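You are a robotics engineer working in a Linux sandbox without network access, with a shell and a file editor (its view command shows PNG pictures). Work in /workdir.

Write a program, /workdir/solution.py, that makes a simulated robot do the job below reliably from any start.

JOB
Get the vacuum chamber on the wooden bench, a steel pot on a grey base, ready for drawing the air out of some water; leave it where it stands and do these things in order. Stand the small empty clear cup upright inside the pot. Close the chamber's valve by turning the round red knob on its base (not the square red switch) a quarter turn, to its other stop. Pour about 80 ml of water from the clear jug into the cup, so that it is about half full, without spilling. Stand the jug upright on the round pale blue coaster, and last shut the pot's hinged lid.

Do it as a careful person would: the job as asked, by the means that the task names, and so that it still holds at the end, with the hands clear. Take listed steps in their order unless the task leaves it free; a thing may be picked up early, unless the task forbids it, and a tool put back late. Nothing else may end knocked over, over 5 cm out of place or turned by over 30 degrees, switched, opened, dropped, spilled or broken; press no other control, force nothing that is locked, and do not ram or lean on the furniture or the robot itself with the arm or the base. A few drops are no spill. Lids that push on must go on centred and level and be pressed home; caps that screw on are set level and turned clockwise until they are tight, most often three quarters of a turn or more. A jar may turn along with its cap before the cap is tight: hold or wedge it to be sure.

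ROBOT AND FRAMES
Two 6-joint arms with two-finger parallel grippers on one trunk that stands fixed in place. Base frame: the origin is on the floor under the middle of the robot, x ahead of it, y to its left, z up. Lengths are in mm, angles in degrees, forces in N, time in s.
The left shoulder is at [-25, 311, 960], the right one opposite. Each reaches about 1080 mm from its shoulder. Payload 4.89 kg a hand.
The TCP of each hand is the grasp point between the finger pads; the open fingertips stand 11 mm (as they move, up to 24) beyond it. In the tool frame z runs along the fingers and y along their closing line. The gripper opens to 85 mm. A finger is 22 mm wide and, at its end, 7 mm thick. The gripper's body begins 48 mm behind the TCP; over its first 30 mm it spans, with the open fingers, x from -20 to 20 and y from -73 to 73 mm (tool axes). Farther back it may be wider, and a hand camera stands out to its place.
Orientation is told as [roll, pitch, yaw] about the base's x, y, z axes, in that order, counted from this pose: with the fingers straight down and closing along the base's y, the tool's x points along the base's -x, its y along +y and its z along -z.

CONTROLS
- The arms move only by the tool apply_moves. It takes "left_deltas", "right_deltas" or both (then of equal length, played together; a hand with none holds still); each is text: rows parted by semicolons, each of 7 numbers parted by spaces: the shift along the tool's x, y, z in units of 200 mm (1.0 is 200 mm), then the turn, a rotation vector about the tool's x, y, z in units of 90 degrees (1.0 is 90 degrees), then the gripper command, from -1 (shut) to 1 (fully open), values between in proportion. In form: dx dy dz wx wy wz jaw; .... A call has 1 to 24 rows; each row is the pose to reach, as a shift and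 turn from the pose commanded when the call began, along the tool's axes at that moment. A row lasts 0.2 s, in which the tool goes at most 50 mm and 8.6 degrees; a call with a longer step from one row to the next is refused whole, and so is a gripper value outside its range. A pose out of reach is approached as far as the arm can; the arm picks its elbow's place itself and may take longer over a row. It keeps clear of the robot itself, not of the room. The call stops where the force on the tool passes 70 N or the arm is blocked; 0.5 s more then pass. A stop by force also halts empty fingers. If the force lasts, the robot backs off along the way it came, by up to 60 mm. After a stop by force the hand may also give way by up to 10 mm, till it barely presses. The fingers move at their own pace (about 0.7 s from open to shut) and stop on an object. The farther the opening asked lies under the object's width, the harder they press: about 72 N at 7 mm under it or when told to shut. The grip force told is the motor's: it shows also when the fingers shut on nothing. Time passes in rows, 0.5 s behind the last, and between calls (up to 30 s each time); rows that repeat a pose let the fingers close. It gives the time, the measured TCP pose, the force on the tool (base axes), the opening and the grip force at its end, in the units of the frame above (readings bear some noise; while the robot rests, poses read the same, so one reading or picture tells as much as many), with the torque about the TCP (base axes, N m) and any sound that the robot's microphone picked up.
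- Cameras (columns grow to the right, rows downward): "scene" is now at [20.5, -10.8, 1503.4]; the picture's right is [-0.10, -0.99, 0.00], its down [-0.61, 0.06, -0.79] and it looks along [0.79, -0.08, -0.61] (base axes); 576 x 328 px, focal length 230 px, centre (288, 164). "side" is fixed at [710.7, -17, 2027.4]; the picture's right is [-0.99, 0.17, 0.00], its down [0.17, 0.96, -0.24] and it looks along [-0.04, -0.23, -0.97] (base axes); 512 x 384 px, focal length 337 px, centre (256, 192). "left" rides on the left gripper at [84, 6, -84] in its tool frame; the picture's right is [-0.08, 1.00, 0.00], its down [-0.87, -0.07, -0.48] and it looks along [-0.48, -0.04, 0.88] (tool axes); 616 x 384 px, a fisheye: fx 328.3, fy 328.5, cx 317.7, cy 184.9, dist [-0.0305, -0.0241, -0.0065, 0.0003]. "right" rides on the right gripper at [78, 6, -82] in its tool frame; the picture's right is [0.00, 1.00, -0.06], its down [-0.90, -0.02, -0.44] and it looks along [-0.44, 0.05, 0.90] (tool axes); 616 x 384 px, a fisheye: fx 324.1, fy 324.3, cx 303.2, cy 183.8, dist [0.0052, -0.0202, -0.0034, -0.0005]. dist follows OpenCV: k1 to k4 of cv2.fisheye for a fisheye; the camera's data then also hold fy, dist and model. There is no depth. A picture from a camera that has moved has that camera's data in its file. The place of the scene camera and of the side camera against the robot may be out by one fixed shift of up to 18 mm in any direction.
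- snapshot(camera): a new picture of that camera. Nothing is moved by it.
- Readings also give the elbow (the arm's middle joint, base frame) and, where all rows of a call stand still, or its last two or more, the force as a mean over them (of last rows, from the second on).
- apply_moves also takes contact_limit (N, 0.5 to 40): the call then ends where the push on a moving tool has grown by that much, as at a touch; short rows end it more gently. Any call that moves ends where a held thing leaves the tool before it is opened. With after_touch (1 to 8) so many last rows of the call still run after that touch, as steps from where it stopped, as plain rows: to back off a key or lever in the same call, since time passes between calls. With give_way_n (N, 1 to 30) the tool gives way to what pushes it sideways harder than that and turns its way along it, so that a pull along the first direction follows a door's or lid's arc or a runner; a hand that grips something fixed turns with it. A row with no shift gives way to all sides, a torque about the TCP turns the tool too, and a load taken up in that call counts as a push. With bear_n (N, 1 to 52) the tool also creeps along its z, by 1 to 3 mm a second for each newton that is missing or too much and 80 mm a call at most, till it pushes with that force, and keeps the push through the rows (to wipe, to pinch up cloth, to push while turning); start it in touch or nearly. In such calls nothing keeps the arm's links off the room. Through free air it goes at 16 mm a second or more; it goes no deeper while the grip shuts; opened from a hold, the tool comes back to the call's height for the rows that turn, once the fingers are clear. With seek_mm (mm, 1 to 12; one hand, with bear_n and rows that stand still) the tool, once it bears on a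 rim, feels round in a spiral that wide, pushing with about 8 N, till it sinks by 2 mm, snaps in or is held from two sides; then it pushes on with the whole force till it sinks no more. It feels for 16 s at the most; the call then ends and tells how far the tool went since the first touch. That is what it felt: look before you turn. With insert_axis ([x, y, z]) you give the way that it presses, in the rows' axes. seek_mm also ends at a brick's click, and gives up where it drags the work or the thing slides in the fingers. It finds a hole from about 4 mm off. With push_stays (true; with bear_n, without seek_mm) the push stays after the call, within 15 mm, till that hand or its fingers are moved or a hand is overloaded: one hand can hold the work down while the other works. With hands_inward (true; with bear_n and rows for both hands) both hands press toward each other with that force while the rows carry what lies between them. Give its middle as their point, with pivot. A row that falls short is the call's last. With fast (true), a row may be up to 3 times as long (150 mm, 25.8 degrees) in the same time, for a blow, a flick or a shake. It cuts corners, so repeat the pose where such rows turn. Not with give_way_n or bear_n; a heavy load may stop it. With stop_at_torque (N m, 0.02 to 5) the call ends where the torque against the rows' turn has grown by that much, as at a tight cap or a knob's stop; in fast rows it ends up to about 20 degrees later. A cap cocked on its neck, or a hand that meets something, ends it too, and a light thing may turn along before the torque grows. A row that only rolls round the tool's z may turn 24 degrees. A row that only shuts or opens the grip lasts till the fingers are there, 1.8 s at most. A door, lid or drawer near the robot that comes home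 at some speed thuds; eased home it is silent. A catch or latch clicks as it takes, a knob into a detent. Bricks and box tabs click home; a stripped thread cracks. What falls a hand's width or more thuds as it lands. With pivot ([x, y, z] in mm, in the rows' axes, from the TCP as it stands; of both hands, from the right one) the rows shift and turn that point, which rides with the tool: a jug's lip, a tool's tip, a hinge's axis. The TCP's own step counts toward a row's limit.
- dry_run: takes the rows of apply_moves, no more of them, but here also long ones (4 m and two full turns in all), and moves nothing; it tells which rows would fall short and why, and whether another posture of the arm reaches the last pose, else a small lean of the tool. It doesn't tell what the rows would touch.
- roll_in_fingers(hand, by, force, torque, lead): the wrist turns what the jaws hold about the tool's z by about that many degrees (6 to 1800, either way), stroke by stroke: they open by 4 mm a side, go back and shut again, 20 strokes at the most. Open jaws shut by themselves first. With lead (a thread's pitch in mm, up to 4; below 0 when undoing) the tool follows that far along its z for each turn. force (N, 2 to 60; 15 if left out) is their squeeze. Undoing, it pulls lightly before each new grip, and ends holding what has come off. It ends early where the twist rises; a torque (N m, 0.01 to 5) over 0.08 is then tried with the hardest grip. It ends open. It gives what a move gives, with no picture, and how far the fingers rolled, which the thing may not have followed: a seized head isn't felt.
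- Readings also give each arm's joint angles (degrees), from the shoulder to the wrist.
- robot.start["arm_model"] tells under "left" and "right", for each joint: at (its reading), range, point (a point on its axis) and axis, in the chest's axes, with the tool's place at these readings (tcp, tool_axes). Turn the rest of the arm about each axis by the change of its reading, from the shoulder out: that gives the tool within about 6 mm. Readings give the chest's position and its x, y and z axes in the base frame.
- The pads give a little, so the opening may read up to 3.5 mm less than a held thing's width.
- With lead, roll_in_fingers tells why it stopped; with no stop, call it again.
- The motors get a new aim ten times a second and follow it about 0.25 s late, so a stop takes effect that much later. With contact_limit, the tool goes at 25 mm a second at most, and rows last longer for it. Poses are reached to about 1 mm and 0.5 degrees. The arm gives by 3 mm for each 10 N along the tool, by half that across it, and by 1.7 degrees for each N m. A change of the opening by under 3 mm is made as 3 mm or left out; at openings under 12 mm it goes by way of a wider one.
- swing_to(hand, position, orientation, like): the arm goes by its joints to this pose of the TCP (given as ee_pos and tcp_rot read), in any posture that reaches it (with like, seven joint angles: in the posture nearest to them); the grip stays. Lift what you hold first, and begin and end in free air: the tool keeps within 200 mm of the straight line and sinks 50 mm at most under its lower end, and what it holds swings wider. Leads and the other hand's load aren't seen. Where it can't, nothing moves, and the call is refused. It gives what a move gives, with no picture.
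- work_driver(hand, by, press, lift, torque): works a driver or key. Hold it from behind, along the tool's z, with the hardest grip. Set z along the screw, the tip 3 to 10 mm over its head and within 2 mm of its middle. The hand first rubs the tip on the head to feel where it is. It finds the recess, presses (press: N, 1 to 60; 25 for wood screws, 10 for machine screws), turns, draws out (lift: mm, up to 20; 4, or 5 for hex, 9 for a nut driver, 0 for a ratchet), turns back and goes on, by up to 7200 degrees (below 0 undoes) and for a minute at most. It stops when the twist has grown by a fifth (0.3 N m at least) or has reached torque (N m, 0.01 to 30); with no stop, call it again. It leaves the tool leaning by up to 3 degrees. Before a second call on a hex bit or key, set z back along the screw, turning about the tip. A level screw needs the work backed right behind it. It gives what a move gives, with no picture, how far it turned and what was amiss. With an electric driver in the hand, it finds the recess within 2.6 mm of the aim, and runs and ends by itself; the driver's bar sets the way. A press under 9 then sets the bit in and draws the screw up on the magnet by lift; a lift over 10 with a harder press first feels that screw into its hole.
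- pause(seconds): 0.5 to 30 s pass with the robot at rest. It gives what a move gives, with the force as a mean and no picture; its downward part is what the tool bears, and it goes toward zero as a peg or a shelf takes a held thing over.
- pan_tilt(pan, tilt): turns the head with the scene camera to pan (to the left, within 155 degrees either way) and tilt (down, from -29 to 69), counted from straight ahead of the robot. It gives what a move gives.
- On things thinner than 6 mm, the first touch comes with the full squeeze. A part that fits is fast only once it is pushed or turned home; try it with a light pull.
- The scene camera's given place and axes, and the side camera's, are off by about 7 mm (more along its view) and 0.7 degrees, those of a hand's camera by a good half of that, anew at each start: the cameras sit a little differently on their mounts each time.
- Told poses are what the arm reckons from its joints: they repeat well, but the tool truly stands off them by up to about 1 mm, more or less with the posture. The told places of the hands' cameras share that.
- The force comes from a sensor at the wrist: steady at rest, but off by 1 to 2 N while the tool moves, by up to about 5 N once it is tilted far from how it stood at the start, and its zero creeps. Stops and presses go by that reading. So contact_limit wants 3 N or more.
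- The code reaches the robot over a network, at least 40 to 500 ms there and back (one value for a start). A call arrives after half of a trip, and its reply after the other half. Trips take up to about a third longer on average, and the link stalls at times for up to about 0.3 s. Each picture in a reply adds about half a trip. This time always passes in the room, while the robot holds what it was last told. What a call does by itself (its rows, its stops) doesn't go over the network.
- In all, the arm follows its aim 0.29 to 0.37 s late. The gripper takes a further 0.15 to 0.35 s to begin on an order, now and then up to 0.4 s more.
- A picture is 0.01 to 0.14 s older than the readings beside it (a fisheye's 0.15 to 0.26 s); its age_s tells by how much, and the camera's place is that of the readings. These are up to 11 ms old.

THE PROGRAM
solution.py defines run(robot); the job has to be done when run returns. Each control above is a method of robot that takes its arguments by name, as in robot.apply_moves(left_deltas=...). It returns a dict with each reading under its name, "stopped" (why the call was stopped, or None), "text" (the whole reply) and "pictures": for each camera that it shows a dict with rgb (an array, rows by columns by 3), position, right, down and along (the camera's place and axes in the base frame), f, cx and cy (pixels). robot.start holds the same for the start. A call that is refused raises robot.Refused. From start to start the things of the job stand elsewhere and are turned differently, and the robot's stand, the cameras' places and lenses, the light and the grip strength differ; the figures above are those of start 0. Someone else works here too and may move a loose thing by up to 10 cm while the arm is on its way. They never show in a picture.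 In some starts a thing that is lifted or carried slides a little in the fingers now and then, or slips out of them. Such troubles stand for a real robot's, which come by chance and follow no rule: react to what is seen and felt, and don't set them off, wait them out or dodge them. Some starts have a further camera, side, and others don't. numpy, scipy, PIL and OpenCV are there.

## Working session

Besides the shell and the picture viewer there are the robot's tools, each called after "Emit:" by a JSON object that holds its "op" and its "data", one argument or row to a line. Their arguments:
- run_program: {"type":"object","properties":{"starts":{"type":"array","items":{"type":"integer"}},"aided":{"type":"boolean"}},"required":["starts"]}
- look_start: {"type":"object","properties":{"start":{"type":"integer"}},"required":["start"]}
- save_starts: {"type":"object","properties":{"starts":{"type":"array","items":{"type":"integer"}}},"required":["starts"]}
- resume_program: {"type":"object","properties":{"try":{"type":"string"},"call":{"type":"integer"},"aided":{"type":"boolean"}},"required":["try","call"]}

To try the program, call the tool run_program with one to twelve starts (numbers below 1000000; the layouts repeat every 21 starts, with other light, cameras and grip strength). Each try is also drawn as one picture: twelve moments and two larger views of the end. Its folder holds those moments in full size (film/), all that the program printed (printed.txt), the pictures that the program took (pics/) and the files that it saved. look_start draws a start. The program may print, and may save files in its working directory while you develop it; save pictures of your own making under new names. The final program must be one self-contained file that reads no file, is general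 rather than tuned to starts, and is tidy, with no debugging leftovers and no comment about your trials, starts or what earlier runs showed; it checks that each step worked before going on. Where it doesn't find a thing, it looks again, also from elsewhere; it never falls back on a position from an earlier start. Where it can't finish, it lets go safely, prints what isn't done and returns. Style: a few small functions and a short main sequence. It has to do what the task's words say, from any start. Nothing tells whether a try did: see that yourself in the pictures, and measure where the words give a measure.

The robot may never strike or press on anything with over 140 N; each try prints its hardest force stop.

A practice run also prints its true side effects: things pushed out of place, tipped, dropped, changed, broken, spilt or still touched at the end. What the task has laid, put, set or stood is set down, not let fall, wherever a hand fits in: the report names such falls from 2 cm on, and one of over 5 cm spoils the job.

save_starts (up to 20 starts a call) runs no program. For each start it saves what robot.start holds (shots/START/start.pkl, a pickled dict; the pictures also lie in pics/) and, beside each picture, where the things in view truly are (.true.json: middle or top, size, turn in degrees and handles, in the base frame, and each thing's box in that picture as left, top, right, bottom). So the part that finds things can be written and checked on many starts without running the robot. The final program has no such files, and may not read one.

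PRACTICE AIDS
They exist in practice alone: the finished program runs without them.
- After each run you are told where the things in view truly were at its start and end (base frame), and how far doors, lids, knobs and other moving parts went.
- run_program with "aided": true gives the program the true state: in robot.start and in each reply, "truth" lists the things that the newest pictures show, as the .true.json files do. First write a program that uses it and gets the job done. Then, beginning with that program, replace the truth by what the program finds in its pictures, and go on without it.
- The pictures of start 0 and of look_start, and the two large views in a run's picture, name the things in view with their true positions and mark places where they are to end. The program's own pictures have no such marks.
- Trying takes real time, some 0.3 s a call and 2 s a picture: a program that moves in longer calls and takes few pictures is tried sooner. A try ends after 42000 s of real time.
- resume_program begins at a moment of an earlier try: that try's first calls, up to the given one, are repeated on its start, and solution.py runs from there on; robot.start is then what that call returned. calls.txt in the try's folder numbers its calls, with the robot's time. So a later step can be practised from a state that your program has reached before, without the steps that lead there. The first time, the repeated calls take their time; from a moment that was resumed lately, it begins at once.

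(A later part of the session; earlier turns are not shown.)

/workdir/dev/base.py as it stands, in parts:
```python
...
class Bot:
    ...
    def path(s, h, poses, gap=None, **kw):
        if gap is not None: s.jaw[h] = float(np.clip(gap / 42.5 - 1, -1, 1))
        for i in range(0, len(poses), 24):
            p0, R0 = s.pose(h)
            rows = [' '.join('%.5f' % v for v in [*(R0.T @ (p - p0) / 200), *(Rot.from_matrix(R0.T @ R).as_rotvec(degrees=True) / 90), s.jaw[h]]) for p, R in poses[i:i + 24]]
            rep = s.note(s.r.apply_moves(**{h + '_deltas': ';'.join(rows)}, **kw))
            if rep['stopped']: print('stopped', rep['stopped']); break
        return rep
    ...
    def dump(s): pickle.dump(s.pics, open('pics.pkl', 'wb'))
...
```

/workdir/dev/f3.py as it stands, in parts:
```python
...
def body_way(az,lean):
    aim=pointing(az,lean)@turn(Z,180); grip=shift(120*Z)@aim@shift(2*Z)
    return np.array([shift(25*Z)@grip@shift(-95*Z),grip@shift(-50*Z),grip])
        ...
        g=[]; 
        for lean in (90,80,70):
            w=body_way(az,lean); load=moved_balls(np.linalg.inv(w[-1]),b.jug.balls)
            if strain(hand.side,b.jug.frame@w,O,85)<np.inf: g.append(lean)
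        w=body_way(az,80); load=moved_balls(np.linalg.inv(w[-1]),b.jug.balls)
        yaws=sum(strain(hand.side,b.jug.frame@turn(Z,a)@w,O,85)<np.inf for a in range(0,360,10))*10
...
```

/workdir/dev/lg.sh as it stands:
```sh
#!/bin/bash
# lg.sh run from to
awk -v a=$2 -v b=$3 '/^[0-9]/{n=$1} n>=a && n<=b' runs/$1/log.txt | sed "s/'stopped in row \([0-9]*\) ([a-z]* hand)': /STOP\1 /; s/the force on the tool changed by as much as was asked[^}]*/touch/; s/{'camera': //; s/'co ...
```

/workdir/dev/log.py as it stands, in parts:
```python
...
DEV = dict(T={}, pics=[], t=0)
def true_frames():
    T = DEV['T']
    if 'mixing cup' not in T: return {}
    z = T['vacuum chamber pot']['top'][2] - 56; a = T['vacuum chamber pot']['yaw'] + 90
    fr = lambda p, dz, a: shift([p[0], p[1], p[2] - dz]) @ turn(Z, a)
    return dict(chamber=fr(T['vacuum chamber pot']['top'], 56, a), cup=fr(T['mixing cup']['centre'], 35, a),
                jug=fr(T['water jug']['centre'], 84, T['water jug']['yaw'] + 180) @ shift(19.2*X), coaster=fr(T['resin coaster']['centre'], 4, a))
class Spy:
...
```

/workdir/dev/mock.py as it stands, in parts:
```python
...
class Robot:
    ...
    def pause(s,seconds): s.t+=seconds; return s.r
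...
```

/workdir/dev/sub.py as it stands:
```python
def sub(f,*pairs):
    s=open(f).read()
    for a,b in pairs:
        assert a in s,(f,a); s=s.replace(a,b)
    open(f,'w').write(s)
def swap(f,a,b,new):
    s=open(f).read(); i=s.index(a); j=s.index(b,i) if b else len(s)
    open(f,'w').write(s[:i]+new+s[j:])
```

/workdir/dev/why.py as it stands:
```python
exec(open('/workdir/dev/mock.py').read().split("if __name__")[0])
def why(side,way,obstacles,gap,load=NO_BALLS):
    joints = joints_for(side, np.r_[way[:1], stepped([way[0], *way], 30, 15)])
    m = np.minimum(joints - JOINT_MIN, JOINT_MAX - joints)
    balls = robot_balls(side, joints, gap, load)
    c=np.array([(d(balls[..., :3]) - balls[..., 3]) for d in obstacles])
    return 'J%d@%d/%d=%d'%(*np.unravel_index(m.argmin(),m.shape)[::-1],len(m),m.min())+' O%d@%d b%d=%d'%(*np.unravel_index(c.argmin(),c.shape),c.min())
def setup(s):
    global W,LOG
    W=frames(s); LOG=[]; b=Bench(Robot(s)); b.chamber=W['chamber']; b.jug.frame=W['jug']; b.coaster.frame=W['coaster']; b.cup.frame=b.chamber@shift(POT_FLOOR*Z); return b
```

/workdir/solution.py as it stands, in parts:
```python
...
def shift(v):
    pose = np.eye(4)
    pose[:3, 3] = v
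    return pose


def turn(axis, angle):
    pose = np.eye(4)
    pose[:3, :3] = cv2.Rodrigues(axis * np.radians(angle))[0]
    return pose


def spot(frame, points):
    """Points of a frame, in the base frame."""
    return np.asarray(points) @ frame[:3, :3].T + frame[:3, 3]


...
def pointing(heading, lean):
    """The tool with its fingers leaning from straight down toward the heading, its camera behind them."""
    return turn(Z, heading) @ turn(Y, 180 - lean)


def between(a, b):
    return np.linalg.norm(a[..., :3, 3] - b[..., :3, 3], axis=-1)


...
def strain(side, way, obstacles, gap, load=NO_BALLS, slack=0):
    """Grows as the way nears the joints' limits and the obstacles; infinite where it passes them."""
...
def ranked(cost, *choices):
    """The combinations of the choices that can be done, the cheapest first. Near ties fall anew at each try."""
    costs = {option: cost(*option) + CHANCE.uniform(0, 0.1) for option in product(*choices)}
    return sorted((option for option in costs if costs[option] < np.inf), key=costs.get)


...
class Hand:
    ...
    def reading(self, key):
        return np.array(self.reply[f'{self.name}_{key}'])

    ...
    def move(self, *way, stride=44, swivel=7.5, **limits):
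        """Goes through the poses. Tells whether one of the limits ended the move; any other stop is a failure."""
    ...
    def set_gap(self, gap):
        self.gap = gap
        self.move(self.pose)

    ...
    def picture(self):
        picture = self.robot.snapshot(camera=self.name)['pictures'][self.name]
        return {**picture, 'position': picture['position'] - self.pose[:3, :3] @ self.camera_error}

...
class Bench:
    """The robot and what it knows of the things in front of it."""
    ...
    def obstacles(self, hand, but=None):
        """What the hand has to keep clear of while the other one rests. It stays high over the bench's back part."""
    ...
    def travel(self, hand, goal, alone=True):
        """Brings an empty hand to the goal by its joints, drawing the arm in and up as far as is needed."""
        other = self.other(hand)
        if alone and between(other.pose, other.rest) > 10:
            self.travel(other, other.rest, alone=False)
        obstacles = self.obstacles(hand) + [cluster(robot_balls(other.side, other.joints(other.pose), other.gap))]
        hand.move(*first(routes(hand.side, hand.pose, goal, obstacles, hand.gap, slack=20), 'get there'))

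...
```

Emit:
{"op": "run_program", "data": {
  "starts": [14,11,1],
  "aided": true
}}

```text
start 14: the program ran to its end; ended at 200 s after 96 calls; force stops 0; side effects: spilled 61 ml or g; something was spilt; picture: runs/014_start14/film.png
truly, at the start (base frame, mm): mixing cup middle [488.0, -430.0, 831.0], turned 15.0 degrees; vacuum chamber pot top [373.0, 2.0, 851.0], turned -88.0 degrees; vacuum chamber vent valve dial middle [255.0, -70.0, 820.0], turned to 90.0 degrees (shut 0.0, open 90.0); water jug middle [385.0, 422.0, 879.0], turned 93.0 degrees; resin coaster middle [256.0, 233.0, 799.0], turned -178.0 degrees; vacuum chamber lid middle [472.0, 5.0, 1044.0], turned to 95.0 degrees (shut 0.0, open 95.0); switch opener lever middle [541.0, 388.0, 1011.0], turned to 60.0 degrees (shut 60.0, open 0.0)
truly, at the end (base frame, mm): mixing cup middle [488.0, -430.0, 831.0], turned 15.0 degrees; vacuum chamber pot top [373.0, 2.0, 851.0], turned -88.0 degrees; vacuum chamber vent valve dial middle [255.0, -70.0, 820.0], turned to 90.0 degrees (shut 0.0, open 90.0); water jug middle [385.0, 418.0, 879.0], turned 94.0 degrees; resin coaster middle [256.0, 233.0, 799.0], turned -178.0 degrees; vacuum chamber lid middle [472.0, 5.0, 1044.0], turned to 95.0 degrees (shut 0.0, open 95.0); switch opener lever middle [541.0, 388.0, 1011.0], turned to 60.0 degrees (shut 60.0, open 0.0); rechargeable battery middle [564.0, 592.0, 806.0], turned -88.0 degrees; switch opener middle [549.0, 385.0, 862.0], turned -110.0 degrees; electric screwdriver middle [334.0, 708.0, 804.0], turned -8.0 degrees; rechargeable battery middle [565.0, 628.0, 806.0], turned -89.0 degrees; battery tray middle [562.0, 628.0, 805.0], turned -88.0 degrees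; rechargeable battery middle [561.0, 665.0, 806.0], turned -89.0 degrees; lubing brush middle [681.0, 517.0, 874.0], turned -88.0 degrees; switch stem middle [661.0, 573.0, 802.0], turned -88.0 degrees; brush pot middle [681.0, 517.0, 823.0], turned -88.0 degrees
truly, parts that move: vacuum chamber vent valve dial turns from 0 (shut) to 90 (open) degrees: 90 at the start, 90 to 90 on the way, 90 at the end; vacuum chamber lid turns from 0 (shut) to 95 (open) degrees: 95 at the start, 95 to 95 on the way, 95 at the end; switch opener lever turns from 60 (shut) to 0 (open) degrees: 60 at the start, 60 to 60 on the way, 60 at the end; switch force tester probe slides from 0 (shut) to 46 (open) mm: 0 at the start, 0 to 0 on the way, 0 at the end

 (60.7, 130, 45) 17.7 30.5 [-0.8 -1.4  1.1] g45+0 c[-1 63] T-0.14; up45+1 c[-1 64] T-0.57; 45+1 c[-1 64] T-0.63; 6+40 c[-3 63] T-0.02; -6+52 c[-2 64] T0.22; -13+59 c[-1 64] T0.26; -13+59 c[-1 64] T0.27; -13+59 c[-1 64] T0.27; back46+2 c[-6 64] T-0.61; 
 (63, 126, 45) 16.3 31.7 [-1.  -1.2  0.9] g45+0 c[ 3 61] T-0.18; up45+0 c[ 2 60] T-0.61; 45+0 c[ 2 60] T-0.63; 5+50 c[-10  62] T0.18; -7+61 c[-9 62] T0.32; -14+67 c[-6 62] T0.36; -14+67 c[-6 62] T0.39; -14+67 c[-6 62] T0.34; back45+8 c[-6 61] T-0.51; 
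 (64, 124, 55) 16.3 32.4 [-1.7 -0.6  0.8] g55+0 c[-6 60] T0.21; up55+6 c[-14  60] T-0.54; 55+7 c[-15  59] T-0.53; 22+40 c[-15  60] T0.04; 10+52 c[-16  59] T0.10; 3+59 c[-15  59] T0.28; 3+59 c[-15  59] T0.22; 3+59 c[-15  59] T0.22; back62+1 c[-16  60] T-0.68;

start 11: the program crashed; ended at 3 s after 1 calls; force stops 0; side effects: none; picture: runs/014_start11/film.png
truly, at the start (base frame, mm): mixing cup middle [1010.0, -236.0, 840.0], turned 128.0 degrees; vacuum chamber pot top [830.0, 121.0, 860.0], turned -50.0 degrees; vacuum chamber vent valve dial middle [782.0, -8.0, 829.0], turned to 90.0 degrees (shut 0.0, open 90.0); water jug middle [491.0, 416.0, 888.0], turned 44.0 degrees; resin coaster middle [644.0, 205.0, 808.0], turned -45.0 degrees; vacuum chamber lid middle [906.0, 185.0, 1053.0], turned to 94.8 degrees (shut 0.0, open 95.0)
truly, at the end (base frame, mm): mixing cup middle [1010.0, -236.0, 840.0], turned 128.0 degrees; vacuum chamber pot top [830.0, 121.0, 860.0], turned -50.0 degrees; vacuum chamber vent valve dial middle [782.0, -8.0, 829.0], turned to 90.0 degrees (shut 0.0, open 90.0); water jug middle [491.0, 416.0, 888.0], turned 44.0 degrees; resin coaster middle [644.0, 205.0, 808.0], turned -45.0 degrees; vacuum chamber lid middle [906.0, 185.0, 1053.0], turned to 94.8 degrees (shut 0.0, open 95.0)
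truly, parts that move: vacuum chamber vent valve dial turns from 0 (shut) to 90 (open) degrees: 90 at the start, 90 to 90 on the way, 90 at the end; vacuum chamber lid turns from 0 (shut) to 95 (open) degrees: 94.8 at the start, 94.8 to 94.8 on the way, 94.8 at the end
Traceback (most recent call last):
  File "solution.py", line 1050, in run
    h.gap = 40; b.travel(h, b.jug.frame @ way(60, 130, 45)[0])
                ~~~~~~~~^^^^^^^^^^^^^^^^^^^^^^^^^^^^^^^^^^^^^^
  File "solution.py", line 586, in travel
    hand.move(*first(routes(hand.side, hand.pose, goal, obstacles, hand.gap, slack=20), 'get there'))
               ~~~~~^^^^^^^^^^^^^^^^^^^^^^^^^^^^^^^^^^^^^^^^^^^^^^^^^^^^^^^^^^^^^^^^^^^^^^^^^^^^^^^^
  File "solution.py", line 209, in first
    raise Failed(f'no way to {what}')
<run_path>.Failed: no way to get there

start 1: the program ran to its end; ended at 93 s after 55 calls; force stops 0; side effects: none; picture: runs/014_start1/film.png
truly, at the start (base frame, mm): mixing cup middle [682.0, -344.0, 844.0], turned -102.0 degrees; vacuum chamber pot top [743.0, -194.0, 865.0], turned -88.0 degrees; vacuum chamber vent valve dial middle [625.0, -265.0, 834.0], turned to 90.0 degrees (shut 0.0, open 90.0); water jug middle [648.0, 294.0, 893.0], turned -178.0 degrees; resin coaster middle [633.0, 25.0, 813.0], turned 106.0 degrees; vacuum chamber lid middle [842.0, -191.0, 1058.0], turned to 95.0 degrees (shut 0.0, open 95.0)
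truly, at the end (base frame, mm): mixing cup middle [682.0, -344.0, 844.0], turned -102.0 degrees; vacuum chamber pot top [743.0, -194.0, 865.0], turned -88.0 degrees; vacuum chamber vent valve dial middle [625.0, -265.0, 834.0], turned to 90.0 degrees (shut 0.0, open 90.0); water jug middle [649.0, 292.0, 893.0], turned -178.0 degrees; resin coaster middle [633.0, 25.0, 813.0], turned 106.0 degrees; vacuum chamber lid middle [842.0, -191.0, 1058.0], turned to 95.0 degrees (shut 0.0, open 95.0); electric screwdriver middle [710.0, 513.0, 817.0], turned -9.0 degrees; switch opener middle [908.0, 230.0, 875.0], turned -42.0 degrees; switch opener lever middle [902.0, 224.0, 1025.0], turned to 60.0 degrees (shut 60.0, open 0.0); rechargeable battery middle [938.0, 396.0, 820.0], turned -88.0 degrees; battery tray middle [937.0, 432.0, 819.0], turned -89.0 degrees; rechargeable battery middle [939.0, 432.0, 820.0], turned -89.0 degrees; rechargeable battery middle [936.0, 469.0, 820.0], turned -89.0 degrees; vacuum chamber pump switch middle [620.0, -127.0, 830.0], turned to -0.0 degrees (shut 0.0, open 44.0); keyboard switch middle [898.0, 1.0, 821.0], turned -82.0 degrees
truly, parts that move: vacuum chamber vent valve dial turns from 0 (shut) to 90 (open) degrees: 90 at the start, 90 to 90 on the way, 90 at the end; vacuum chamber lid turns from 0 (shut) to 95 (open) degrees: 95 at the start, 95 to 95 on the way, 95 at the end; vacuum chamber pump switch turns from 0 (shut) to 44 (open) degrees: -0 at the start, -0 to -0 on the way, -0 at the end; switch opener lever turns from 60 (shut) to 0 (open) degrees: 60 at the start, 60 to 60 on the way, 60 at the end
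(48, 145) 0.0; (52, 145) 0.0; (56, 144) 0.0; (60, 142) 19.1; (64, 139) 17.2; (68, 135) 16.5; (73, 128) 16.5; (77, 120) 16.5; (79, 110) 16.5; (78, 100) 16.8; (76, 90) 16.8; (74, 80) 16.8; (71, 70) 16.8;
```

```bash
cd /workdir; dev/lg.sh 014_start1 3 22 170; ls runs/014_start1/pics | head -20; awk '{print $1,$2,$3}' runs/014_start14/log.txt | tr -d '(s)' | awk '$3>20' | tr '\n' ';'
```

```text
3 t=12.0 travel r  [565,290,981] [0,45,-178] F[1,1,0] gap 40.3/0.1  
4 t=14.4  r  [612,292,986] [-0,6,-177] F[0,0,0] gap 40.3/0.1 {'right hand out of reach,approached as far as the arm can': 'row 7 (row 7: joint 3 at its end (1 is at the s
5 t=16.0 set_gap r  [611,292,986] [-0,6,-177] F[0,0,0] gap 0.0/19.5  
6 t=18.2 set_gap r  [611,292,986] [-0,6,-177] F[0,0,0] gap 39.9/0.1  
7 t=19.4  r  [611,291,986] [-0,5,-177] F[-0,0,0] gap 39.9/0.0 {'right hand out of reach,approached as far as the arm can': 'row 1 (row 1: joint 3 at its end (1 is at the 
8 t=20.6  r  [611,290,985] [-0,5,-177] F[-0,0,0] gap 39.9/0.0 {'right hand out of reach,approached as far as the arm can': 'row 1 (row 1: joint 3 at its end (1 is at the 
9 t=22.5 set_gap r  [611,290,985] [-0,5,-177] F[0,0,0] gap 0.0/21.3   jug=([648,292,893],-177,0)
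10 t=24.3 set_gap r  [611,290,985] [-0,5,-177] F[-0,0,0] gap 39.9/0.0  
11 t=25.5  r  [610,290,985] [-0,4,-177] F[0,0,0] gap 39.9/0.0 {'right hand out of reach,approached as far as the arm can': 'row 1 (row 1: joint 3 at its end (1 is at the 
12 t=26.7  r  [610,288,985] [-0,4,-177] F[0,0,0] gap 39.9/0.1 {'right hand out of reach,approached as far as the arm can': 'row 1 (row 1: joint 3 at its end (1 is at the 
13 t=28.5 set_gap r  [610,288,985] [-0,4,-177] F[0,0,0] gap 0.0/21.5   jug=([649,292,893],-177,0)
14 t=30.3 set_gap r  [610,288,985] [-0,4,-177] F[0,1,0] gap 39.9/0.0  
15 t=31.5  r  [609,288,984] [-0,3,-177] F[0,1,0] gap 39.9/0.1 {'right hand out of reach,approached as far as the arm can': 'row 1 (row 1: joint 3 at its end (1 is at the 
16 t=33.0  r  [605,289,964] [-0,10,-176] F[0,0,0] gap 39.9/0.1  
17 t=34.8 set_gap r  [605,289,964] [0,10,-176] F[0,0,1] gap 19.1/25.9  
18 t=36.4 set_gap r  [605,289,964] [-0,10,-176] F[0,1,0] gap 40.9/0.0  
19 t=37.6  r  [602,290,985] [-0,10,-176] F[0,0,-0] gap 40.9/0.1  
20 t=39.2  r  [598,289,960] [0,24,-176] F[1,1,-0] gap 40.3/0.1  
21 t=41.0 set_gap r  [598,288,960] [0,24,-176] F[1,1,-0] gap 17.2/25.7  
22 t=42.6 set_gap r  [598,289,960] [0,24,-176] F[1,1,0] gap 39.9/0.0  
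000_left.json
000_left.png
000_right.json
000_right.png
000_scene.json
000_scene.png
000_side.json
000_side.png
20 t=42.9 21;21 t=46.6 36;27 t=58.1 26;48 t=100.9 35;49 t=104.6 71;51 t=106.5 27;52 t=110.2 83;54 t=114.2 80;56 t=118.3 83;58 t=121.8 45;83 t=175.0 35;
```

```bash
cd /workdir && cat > dev/x1.py <<'EOF'

def run(robot):
    spy = DEV['spy'] = Spy(robot); b = Bench(spy); W = true_frames()
    b.chamber, b.jug.frame, b.coaster.frame = W['chamber'], W['jug'], W['coaster']
    def report(h, tag):
        h.move(h.pose); r = h.reply; t = DEV['T']['water jug']; T = h.pose; lean = np.degrees(np.arctan2(T[2, 0], -T[2, 2]))
        print(f"{tag}{lean:.0f}+{t['tilt']} c{spot(np.linalg.inv(T), np.array(t['centre']))[::2].round().astype(int)} T{np.array(r[h.name + '_wrist_torque']) @ T[:3, 1]:.2f}", end='; ')
    def way(out, up, lean):
        g = shift([-out, 0, up]) @ pointing(0, lean) @ turn(Z, 180); return np.array([g @ shift(-60 * Z), g])
    h = min(b.hands, key=lambda h: strain(h.side, b.jug.frame @ np.r_[way(60, 130, 45), way(70, 130, 15)], b.obstacles(h, b.jug), 45, slack=10))
    h.gap = 40; b.travel(h, b.jug.frame @ way(60, 130, 45)[0])
    for grip in [(70, 128, 58), (75, 131, 58), (68, 132, 45), (74, 135, 45), (74, 124, 45), (73, 128, 30), (74, 126, 15)]:
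        F = true_frames()['jug']; w = way(*grip); h.move(*F @ w, stride=15); h.set_gap(0)
        print('\n', grip, h.reading('finger_gap'), h.reading('grasp_force'), end=' '); report(h, 'g')
        h.move(shift(28 * Z) @ F @ w[1], stride=5); report(h, 'up')
        h.move(shift(48 * Z) @ F @ turn(Z, 5) @ w[1], shift(28 * Z) @ F @ w[1], stride=5); spy.pause(seconds=10); report(h, '')
        h.move(shift(-35 * Z) @ h.pose, stride=2, contact_limit=15); report(h, 'down'); h.set_gap(40); h.move(F @ w[0])
EOF
cat src/*.py dev/log.py dev/x1.py > solution.py
```

```text
(no output)
```

Emit:
{"op": "run_program", "data": {
  "starts": [14,18],
  "aided": true
}}

```text
start 14: the program ran to its end; ended at 221 s after 87 calls; force stops 0; side effects: bench jug tipped; spilled 397 ml or g; something was spilt; picture: runs/015_start14/film.png
truly, at the start (base frame, mm): mixing cup middle [488.0, -430.0, 831.0], turned 15.0 degrees; vacuum chamber pot top [373.0, 2.0, 851.0], turned -88.0 degrees; vacuum chamber vent valve dial middle [255.0, -70.0, 820.0], turned to 90.0 degrees (shut 0.0, open 90.0); water jug middle [385.0, 422.0, 879.0], turned 93.0 degrees; resin coaster middle [256.0, 233.0, 799.0], turned -178.0 degrees; vacuum chamber lid middle [472.0, 5.0, 1044.0], turned to 95.0 degrees (shut 0.0, open 95.0); switch opener lever middle [541.0, 388.0, 1011.0], turned to 60.0 degrees (shut 60.0, open 0.0)
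truly, at the end (base frame, mm): mixing cup middle [488.0, -430.0, 831.0], turned 15.0 degrees; vacuum chamber pot top [373.0, 2.0, 851.0], turned -88.0 degrees; vacuum chamber vent valve dial middle [255.0, -70.0, 820.0], turned to 90.0 degrees (shut 0.0, open 90.0); water jug middle [401.0, 521.0, 833.0], turned 31.0 degrees; resin coaster middle [256.0, 233.0, 799.0], turned -178.0 degrees; vacuum chamber lid middle [472.0, 5.0, 1044.0], turned to 95.0 degrees (shut 0.0, open 95.0); rechargeable battery middle [564.0, 592.0, 806.0], turned -88.0 degrees; rechargeable battery middle [565.0, 628.0, 806.0], turned -89.0 degrees; battery tray middle [562.0, 628.0, 805.0], turned -88.0 degrees; rechargeable battery middle [561.0, 665.0, 806.0], turned -89.0 degrees; switch opener lever middle [541.0, 388.0, 1011.0], turned to 60.0 degrees (shut 60.0, open 0.0); lubing brush middle [681.0, 517.0, 874.0], turned -88.0 degrees; switch opener middle [549.0, 385.0, 862.0], turned -110.0 degrees; electric screwdriver middle [334.0, 708.0, 804.0], turned -8.0 degrees; brush pot middle [681.0, 517.0, 823.0], turned -88.0 degrees; stem lubing plate middle [673.0, 612.0, 800.0], turned -88.0 degrees
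truly, parts that move: vacuum chamber vent valve dial turns from 0 (shut) to 90 (open) degrees: 90 at the start, 90 to 90 on the way, 90 at the end; vacuum chamber lid turns from 0 (shut) to 95 (open) degrees: 95 at the start, 95 to 95 on the way, 95 at the end; switch opener lever turns from 60 (shut) to 0 (open) degrees: 60 at the start, 60 to 60 on the way, 60 at the end; switch force tester probe slides from 0 (shut) to 46 (open) mm: 0 at the start, 0 to 0 on the way, 0 at the end

 (70, 128, 58) 16.1 33.2 g58+0 c[-10  66] T-0.16; up58+17 c[-31  58] T-0.40; 59+19 c[-33  57] T-0.01; down58+0 c[-11  65] T0.02; 
 (75, 131, 58) 16.3 32.6 g58+0 c[-10  72] T-0.13; up58+17 c[-31  65] T-0.39; 58+17 c[-31  65] T-0.20; down58+0 c[-11  73] T-0.06; 
 (68, 132, 45) 16.1 32.6 g45+0 c[ 1 69] T-0.18; up45+18 c[-22  64] T-0.31; 46+19 c[-25  64] T0.05; down45+0 c[ 0 69] T-0.14; 
 (74, 135, 45) 16.3 32.8 g46+0 c[ 2 75] T-0.12; up45+17 c[-19  71] T-0.30; 46+20 c[-23  70] T0.13; down46+0 c[ 1 75] T-0.18; 
 (74, 124, 45) 16.1 32.3 g45+0 c[11 67] T-0.19; up45+15 c[-9 68] T-0.26; 45+41 c[-31  45] T-0.21; down45+41 c[-31  45] T-0.16; 
 (73, 128, 30) 0.0 24.4 g30+94 c[25 65] T0.14; up30+94 c[10 89] T0.22; 30+94 c[11 90] T0.13; down30+94 c[28 59] T0.11; 
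 (74, 126, 15) 0.0 26.9 g15+94 c[41 55] T0.10; up15+94 c[35 82] T0.08; 15+94 c[35 82] T0.06; down15+94 c[45 48] T0.05;

start 18: the program crashed; ended at 184 s after 76 calls; force stops 1, the hardest at 70 N; side effects: bench jug broken; spilled 400 ml or g; something was spilt; picture: runs/015_start18/film.png
truly, at the start (base frame, mm): mixing cup middle [639.0, -362.0, 842.0], turned 1.0 degrees; vacuum chamber pot top [762.0, 60.0, 862.0], turned -91.0 degrees; vacuum chamber vent valve dial middle [641.0, -6.0, 831.0], turned to 90.0 degrees (shut 0.0, open 90.0); water jug middle [687.0, 431.0, 890.0], turned -125.0 degrees; resin coaster middle [657.0, 225.0, 810.0], turned 101.0 degrees; vacuum chamber lid middle [852.0, 58.0, 1056.0], turned to 89.0 degrees (shut 0.0, open 95.0)
truly, at the end (base frame, mm): mixing cup middle [639.0, -362.0, 842.0], turned 1.0 degrees; vacuum chamber pot top [762.0, 60.0, 862.0], turned -91.0 degrees; vacuum chamber vent valve dial middle [641.0, -6.0, 831.0], turned to 90.0 degrees (shut 0.0, open 90.0); water jug middle [8081.0, -13549.0, -60065.0], turned -44.0 degrees; resin coaster middle [659.0, 224.0, 810.0], turned 101.0 degrees; vacuum chamber lid middle [852.0, 58.0, 1056.0], turned to 89.0 degrees (shut 0.0, open 95.0); vacuum chamber pump switch middle [643.0, 132.0, 827.0], turned to -0.0 degrees (shut 0.0, open 44.0); vacuum chamber middle [754.0, 60.0, 884.0], turned -91.0 degrees; vacuum chamber plug middle [803.0, -108.0, 821.0], turned 142.0 degrees; hot-swap switch middle [902.0, 38.0, 815.0], turned -109.0 degrees; switch tray middle [931.0, 194.0, 816.0], turned -93.0 degrees; vacuum chamber cord middle [892.0, -80.0, 827.0]; silicone solder mat middle [919.0, -64.0, 813.0], turned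 -91.0 degrees; circuit board middle [919.0, -64.0, 822.0], turned -91.0 degrees; artisan keycap middle [973.0, 52.0, 816.0], turned -77.0 degrees
truly, parts that move: vacuum chamber vent valve dial turns from 0 (shut) to 90 (open) degrees: 90 at the start, 90 to 90 on the way, 90 at the end; vacuum chamber lid turns from 0 (shut) to 95 (open) degrees: 89 at the start, 89 to 89 on the way, 89 at the end; vacuum chamber pump switch turns from 0 (shut) to 44 (open) degrees: -0 at the start, -0 to -0 on the way, -0 at the end; switch opener lever turns from 60 (shut) to 0 (open) degrees: 60 at the start, 60 to 60 on the way, 60 at the end

 (70, 128, 58) 16.0 29.6 g58+0 c[-9 66] T-0.14; up58+17 c[-31  58] T-0.32; 58+18 c[-31  58] T-0.36; down58+18 c[-31  58] T-0.39; 
 (75, 131, 58) 16.4 29.5 g58+0 c[-9 72] T-0.39; up58+18 c[-31  63] T-0.42; 58+17 c[-31  64] T-0.40; down59+17 c[-31  63] T-0.16; 
 (68, 132, 45) 16.0 30.0 g45+0 c[ 2 69] T-0.36; up45+11 c[-12  69] T-0.50; 45+12 c[-14  69] T-0.45; down46+12 c[-14  69] T-0.36; 
 (74, 135, 45) 16.4 29.5 g45+0 c[ 4 75] T-0.15; up45+12 c[-11  74] T-0.63; 45+13 c[-13  75] T-0.66; down46+12 c[-13  75] T-0.31; 
 (74, 124, 45) 16.4 29.7 g45+0 c[10 67] T-0.31; up44+15 c[-7 69] T-0.61; 45+15 c[-9 69] T-0.52; down46+15 c[-9 69] T-0.28; 
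 (73, 128, 30) 0.0 24.4 g30+151 c[-37690  48624] T-0.24; up30+151 c[-37824  48603] T-0.17; 30+151 c[-37869  48606] T-0.29; down30+151 c[-37852  48575] T-0.24; Traceback (most recent call last):
  File "<frozen runpy>", line 203, in _run_module_as_main
  File "<frozen runpy>", line 88, in _run_code
  File "solution.py", line 1050, in run
    F = true_frames()['jug']; w = way(*grip); h.move(*F @ w, stride=15); h.set_gap(0)
                                              ~~~~~~^^^^^^^^^^^^^^^^^^^
  File "solution.py", line 483, in move
    raise Failed(stopped or f'the {self.name} hand fell short of its aim')
<run_path>.Failed: stopped in row 19 (left hand): the force on the tool passed its limit at 70 N (the readings are from after the stop); the commanded pose is now the measured one
```

```bash
cd /workdir && sed -i 's/w=body_way(az,80)/w=body_way(az,70)/; s/for lean in (90,80,70)/for lean in (76,70)/; s/shift(2\*Z)/shift(-3*Z)/' dev/f3.py && python dev/f3.py "range(21)" | sed 's/pour //g' | tr -s ' '
```

```text
0: | l+ .... 110 -110..-90 | l- GRIP 110 20..90 | r+ .... 50 -110..10 | r- .... 50 70..110 
1: | l+ .... 120 -110..-100 | l- GRIP 120 20..100 | r+ .... 60 -110..10 | r- .... 60 10..110 
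2: | l+ .... 130 -110..-90 | l- .... 130 30..110 | r+ .... 40 -110..10 | r- .... 40 80..110 
3: | l+ GRIP 80 -110..-10 | l- .... 80 0..100 | r+ .... 0 -100..10 | r- .... 0 30..110 
4: | l+ .... 90 -110..-30 | l- GRIP 90 20..100 | r+ .... 20 -110..10 | r- .... 20 10..110 
5: | l+ .... 70 -110..-30 | l- .... 70 30..100 | r+ .... 40 -100..10 | r- .... 40 10..110 
6: | l+ .... 50 -110..-30 | l- .... 50 20..90 | r+ .... 10 - | r- .... 10 - 
7: | l+ .... 110 -110..-90 | l- .... 110 20..110 | r+ .... 10 -110..10 | r- .... 10 80..110 
8: | l+ .... 40 -110..-10 | l- .... 40 20..90 | r+ .... 10 -100..10 | r- .... 10 10..110 
9: | l+ .... 120 -110..-30 | l- .... 120 0..110 | r+ GRIP 30 -110..10 | r- .... 30 90..110 
10: | l+ .... 60 -110..-10 | l- .... 60 0..110 | r+ .... 0 -100..10 | r- .... 0 30..110 
11: | l+ GRIP 70 - | l- GRIP 70 10..90 | r+ .... 80 -110..-60 | r- GRIP 80 50..110 
12: | l+ .... 60 - | l- .... 60 20..80 | r+ .... 70 -110..-70 | r- .... 70 50..110 
13: | l+ .... 90 -110..-40 | l- .... 90 20..100 | r+ .... 30 -110..10 | r- .... 30 0..110 
14: | l+ .... 40 -50..-10 | l- .... 40 20..90 | r+ .... 0 -90..10 | r- .... 0 10..110 
15: | l+ .... 100 -100..0 | l- .... 100 0..100 | r+ .... 0 -110..-40 | r- .... 0 80..110 
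16: | l+ GRIP 90 -110..-10 | l- .... 90 0..110 | r+ .... 0 -110..10 | r- .... 0 100..110 
17: | l+ .... 70 -50..-10 | l- .... 70 30..90 | r+ .... 0 -90..10 | r- .... 0 10..110 
18: | l+ .... 140 -110..-80 | l- GRIP 140 0..110 | r+ .... 0 -110..10 | r- .... 0 90..110 
19: | l+ .... 110 -110..-90 | l- .... 110 30..110 | r+ .... 0 -110..10 | r- .... 0 80..110 
20: | l+ GRIP 90 -110..-20 | l- .... 90 0..110 | r+ .... 0 -100..10 | r- .... 0 20..110 
```

```bash
cd /workdir && cat > dev/x1.py <<'EOF'

def run(robot):
    spy = DEV['spy'] = Spy(robot); b = Bench(spy); W = true_frames()
    b.chamber, b.jug.frame, b.coaster.frame = W['chamber'], W['jug'], W['coaster']
    def report(h, tag):
        r = h.reply; t = DEV['T']['water jug']; T = h.pose
        print(f"{tag} {t['tilt']} c{spot(np.linalg.inv(T), np.array(t['centre'])).round().astype(int)} F{(h.reading('force') @ T[:3, :3]).round().astype(int)} g{h.reading('finger_gap')}", end='; ')
    def way(az, up, lean=70):
        g = shift(up * Z) @ pointing(az, lean) @ turn(Z, 180) @ shift(-3 * Z); return np.array([g @ shift(-70 * Z), g])
    h, az = ranked(lambda h, az: strain(h.side, b.jug.frame @ way(az, 115), b.obstacles(h, b.jug), 85), b.hands, (90, -90))[0]
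    b.travel(h, b.jug.frame @ way(az, 120)[0])
    try:
      for up in (126, 121, 116, 111, 106, 118):
        F = true_frames()['jug']; w = way(az, up); h.move(F @ w[0], F @ w[1] @ shift(-45 * Z), stride=15); h.picture()
        hit = h.move(F @ w[1], stride=4, contact_limit=5); print('\n', up, hit, round(between(h.pose, F @ w[1])), end=' '); report(h, 'in'); h.picture()
        if between(h.pose, F @ w[1]) < 6:
            h.set_gap(60); print(h.reading('grasp_force'), end=' '); report(h, 'shut')
            if up == 118:
                h.picture(); h.move(shift(28 * Z) @ F @ w[1], stride=5); report(h, 'up')
                at = lambda t: shift(45 * Z) @ F @ shift(60 * Z) @ turn(Y, t) @ shift(-60 * Z) @ w[1]
                h.move(at(0), at(25), at(50), stride=8, swivel=2.5); spy.pause(seconds=10); h.picture(); report(h, 'tilt')
                h.move(at(25), at(0), shift(10 * Z) @ F @ w[1], stride=8, swivel=2.5); h.move(shift(-25 * Z) @ h.pose, stride=2, contact_limit=10); report(h, 'down')
            h.set_gap(85)
        h.move(F @ w[0], stride=8); report(h, 'out')
    finally: pickle.dump(DEV['pics'], open('pics.pkl', 'wb'))
EOF
cat src/*.py dev/log.py dev/x1.py > solution.py
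```

```text
(no output)
```

Emit:
{"op": "run_program", "data": {
  "starts": [18,16],
  "aided": true
}}

```text
start 18: the program ran to its end; ended at 99 s after 54 calls; force stops 0; side effects: none; picture: runs/016_start18/film.png
truly, at the start (base frame, mm): mixing cup middle [639.0, -362.0, 842.0], turned 1.0 degrees; vacuum chamber pot top [762.0, 60.0, 862.0], turned -91.0 degrees; vacuum chamber vent valve dial middle [641.0, -6.0, 831.0], turned to 90.0 degrees (shut 0.0, open 90.0); water jug middle [687.0, 431.0, 890.0], turned -125.0 degrees; resin coaster middle [657.0, 225.0, 810.0], turned 101.0 degrees; vacuum chamber lid middle [852.0, 58.0, 1056.0], turned to 89.0 degrees (shut 0.0, open 95.0)
truly, at the end (base frame, mm): mixing cup middle [639.0, -362.0, 842.0], turned 1.0 degrees; vacuum chamber pot top [762.0, 60.0, 862.0], turned -91.0 degrees; vacuum chamber vent valve dial middle [641.0, -6.0, 831.0], turned to 90.0 degrees (shut 0.0, open 90.0); water jug middle [697.0, 425.0, 890.0], turned -113.0 degrees; resin coaster middle [657.0, 225.0, 810.0], turned 101.0 degrees; vacuum chamber lid middle [852.0, 58.0, 1056.0], turned to 89.0 degrees (shut 0.0, open 95.0); switch opener lever middle [968.0, 425.0, 1022.0], turned to 60.0 degrees (shut 60.0, open 0.0); electric screwdriver middle [763.0, 767.0, 815.0], turned -11.0 degrees; vacuum chamber pump switch middle [643.0, 132.0, 827.0], turned to -0.0 degrees (shut 0.0, open 44.0); switch opener middle [977.0, 427.0, 873.0], turned -80.0 degrees; rechargeable battery middle [986.0, 639.0, 817.0], turned -91.0 degrees; rechargeable battery middle [989.0, 675.0, 817.0], turned -92.0 degrees; battery tray middle [987.0, 675.0, 816.0], turned -91.0 degrees; switch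 tray middle [931.0, 194.0, 816.0], turned -93.0 degrees; vacuum chamber middle [754.0, 60.0, 884.0], turned -91.0 degrees; rechargeable battery middle [987.0, 712.0, 817.0], turned -92.0 degrees
truly, parts that move: vacuum chamber vent valve dial turns from 0 (shut) to 90 (open) degrees: 90 at the start, 90 to 90 on the way, 90 at the end; vacuum chamber lid turns from 0 (shut) to 95 (open) degrees: 89 at the start, 89 to 89 on the way, 89 at the end; switch opener lever turns from 60 (shut) to 0 (open) degrees: 60 at the start, 60 to 60 on the way, 60 at the end; vacuum chamber pump switch turns from 0 (shut) to 44 (open) degrees: -0 at the start, -0 to -0 on the way, -0 at the end; vacuum chamber gauge needle turns from 0 (shut) to 245 (open) degrees: -0 at the start, -0 to -0 on the way, -0 at the end

 126 False 1 in 0 c[-36  21  25] F[-4  0  1] g85.1; 29.6 shut 0 c[-36  19  27] F[-3  3  0] g80.8; out 0 c[-36  19  96] F[-5  0  1] g85.1; 
 121 False 1 in 0 c[-35  20  16] F[-4 -1  1] g85.1; 29.5 shut 0 c[-34  19  16] F[-3  2  0] g82.8; out 0 c[-35  19  85] F[-4 -1  1] g85.1; 
 116 False 0 in 0 c[-30  19  14] F[-4 -1  1] g85.1; 29.9 shut 0 c[-29  19  14] F[-3  0  1] g84.1; out 0 c[-30  20  83] F[-4 -1  1] g85.1; 
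 111 False 0 in 0 c[-25  19  13] F[-4 -1  1] g85.1; 29.7 shut 0 c[-25  19  11] F[-4  0  0] g85.1; out 0 c[-25  19  83] F[-4 -1  1] g85.1; 
 106 True 3 in 0 c[-21  20  14] F[-3 -1  0] g85.7; 29.0 shut 0 c[-21  19  14] F[ 0 -2 -1] g85.7; out 0 c[-20  19  81] F[-3 -1  1] g85.1; 
 118 False 0 in 0 c[-32  19  15] F[-4 -1  1] g85.1; 30.4 shut 0 c[-31  19  15] F[-3  0 -1] g83.5; up 0 c[-32  19  15] F[-12  -1   4] g83.5; tilt 40 c[-32  19  15] F[-9 -8  3] g83.5; down 0 c[-31  19  15] F[-9 -1  3] g83.5; out 0 c[-32  20  87] F[-3 -1  1] g85.1;

start 16: the program ran to its end; ended at 122 s after 54 calls; force stops 0; side effects: bench jug is still touched; picture: runs/016_start16/film.png
truly, at the start (base frame, mm): mixing cup middle [516.0, -378.0, 835.0], turned -97.0 degrees; vacuum chamber pot top [597.0, 63.0, 856.0], turned -89.0 degrees; vacuum chamber vent valve dial middle [478.0, -8.0, 825.0], turned to 90.0 degrees (shut 0.0, open 90.0); water jug middle [496.0, 424.0, 884.0], turned 13.0 degrees; resin coaster middle [487.0, 242.0, 804.0], turned -106.0 degrees; vacuum chamber lid middle [691.0, 65.0, 1049.0], turned to 92.3 degrees (shut 0.0, open 95.0)
truly, at the end (base frame, mm): mixing cup middle [516.0, -378.0, 835.0], turned -97.0 degrees; vacuum chamber pot top [597.0, 63.0, 856.0], turned -89.0 degrees; vacuum chamber vent valve dial middle [478.0, -8.0, 825.0], turned to 90.0 degrees (shut 0.0, open 90.0); water jug middle [501.0, 468.0, 894.0], turned 38.0 degrees; resin coaster middle [487.0, 242.0, 804.0], turned -106.0 degrees; vacuum chamber lid middle [691.0, 65.0, 1049.0], turned to 92.3 degrees (shut 0.0, open 95.0); switch opener lever middle [774.0, 454.0, 1016.0], turned to 60.0 degrees (shut 60.0, open 0.0); electric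 screwdriver middle [564.0, 769.0, 809.0], turned -9.0 degrees; switch opener middle [781.0, 459.0, 867.0], turned -57.0 degrees; vacuum chamber pump switch middle [474.0, 129.0, 821.0], turned to -0.0 degrees (shut 0.0, open 44.0); keyboard switch middle [763.0, 267.0, 812.0], turned -75.0 degrees; rechargeable battery middle [792.0, 652.0, 811.0], turned -88.0 degrees; rechargeable battery middle [793.0, 687.0, 811.0], turned -89.0 degrees; battery tray middle [791.0, 688.0, 810.0], turned -89.0 degrees; keyboard switch middle [769.0, 232.0, 812.0], turned -80.0 degrees; rechargeable battery middle [790.0, 725.0, 811.0], turned -89.0 degrees
truly, parts that move: vacuum chamber vent valve dial turns from 0 (shut) to 90 (open) degrees: 90 at the start, 90 to 90 on the way, 90 at the end; vacuum chamber lid turns from 0 (shut) to 95 (open) degrees: 92.3 at the start, 92.3 to 92.3 on the way, 92.3 at the end; switch opener lever turns from 60 (shut) to 0 (open) degrees: 60 at the start, 60 to 60 on the way, 60 at the end; vacuum chamber pump switch turns from 0 (shut) to 44 (open) degrees: -0 at the start, -0 to -0 on the way, -0 at the end

 126 False 1 in 0 c[-36 -19  25] F[2 2 0] g85.3; 70.6 shut 0 c[-35 -20  26] F[1 2 0] g80.9; out 0 c[-37 -20  96] F[1 2 1] g85.3; 
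 121 False 0 in 0 c[-35 -19  16] F[1 2 1] g85.3; 70.9 shut 0 c[-35 -19  17] F[1 2 0] g82.9; out 0 c[-35 -19  87] F[1 2 2] g85.3; 
 116 False 1 in 0 c[-30 -19  14] F[1 2 1] g85.3; 70.8 shut 0 c[-30 -19  14] F[3 3 0] g83.5; out 0 c[-30 -19  84] F[1 2 1] g85.3; 
 111 False 0 in 0 c[-25 -19  12] F[2 2 1] g85.3; 71.1 shut 0 c[-25 -19  12] F[1 2 0] g85.3; out 0 c[-25 -19  82] F[1 2 1] g85.3; 
 106 True 2 in 0 c[-21 -19  14] F[2 2 1] g85.5; 67.3 shut 0 c[-21 -19  14] F[1 1 0] g85.3; out 0 c[-20 -19  81] F[1 2 1] g85.3; 
 118 False 1 in 0 c[-32 -20  15] F[1 2 1] g85.3; 71.1 shut 0 c[-32 -20  16] F[1 1 1] g83.5; up 0 c[-32 -19  15] F[-7  2  4] g83.5; tilt 52 c[-36 -20  15] F[-2  7  3] g82.4; down 1 c[-36 -20  15] F[-3  3  3] g82.4; out 11 c[-41 -27  31] F[-3  2  4] g85.3;
```

```bash
cd /workdir && python - <<'EOF'
import sys; sys.path.insert(0,'dev')
from sub import *
swap('dev/x1.py',"    try:\n      for up",None,'''    try:
      for off, pinch in ((0, 0), (1.5, 0), (-1.5, 0), (3, 0), (-3, 0), (3, 1), (-3, 1)):
        F = true_frames()['jug']; w = F @ shift(off * X) @ way(az, 119); h.move(w[0], w[1] @ shift(-45 * Z), stride=15); h.picture(); y0 = DEV['T']['water jug']['yaw']
        print('\\n', off, end=' ')
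        if pinch:
            h.move(w[1] @ shift(-26 * Z), stride=4); h.set_gap(60); report(h, 'pinch'); h.set_gap(85)
        hit = h.move(w[1], stride=4, contact_limit=8); print(hit, round(between(h.pose, w[1])), end=' '); report(h, 'in'); print('yaw', DEV['T']['water jug']['yaw'] - y0, end=' ')
        h.set_gap(60); report(h, 'shut'); print('yaw', DEV['T']['water jug']['yaw'] - y0, end=' '); h.picture(); h.set_gap(85)
        h.move(w[0], stride=8)
        if abs(DEV['T']['water jug']['yaw'] - y0) > 5: print('(after', DEV['T']['water jug']['yaw'] - y0, end=')')
    finally: pickle.dump(DEV['pics'], open('pics.pkl', 'wb'))
''')
EOF
cat src/*.py dev/log.py dev/x1.py > solution.py
```

```text
(no output)
```

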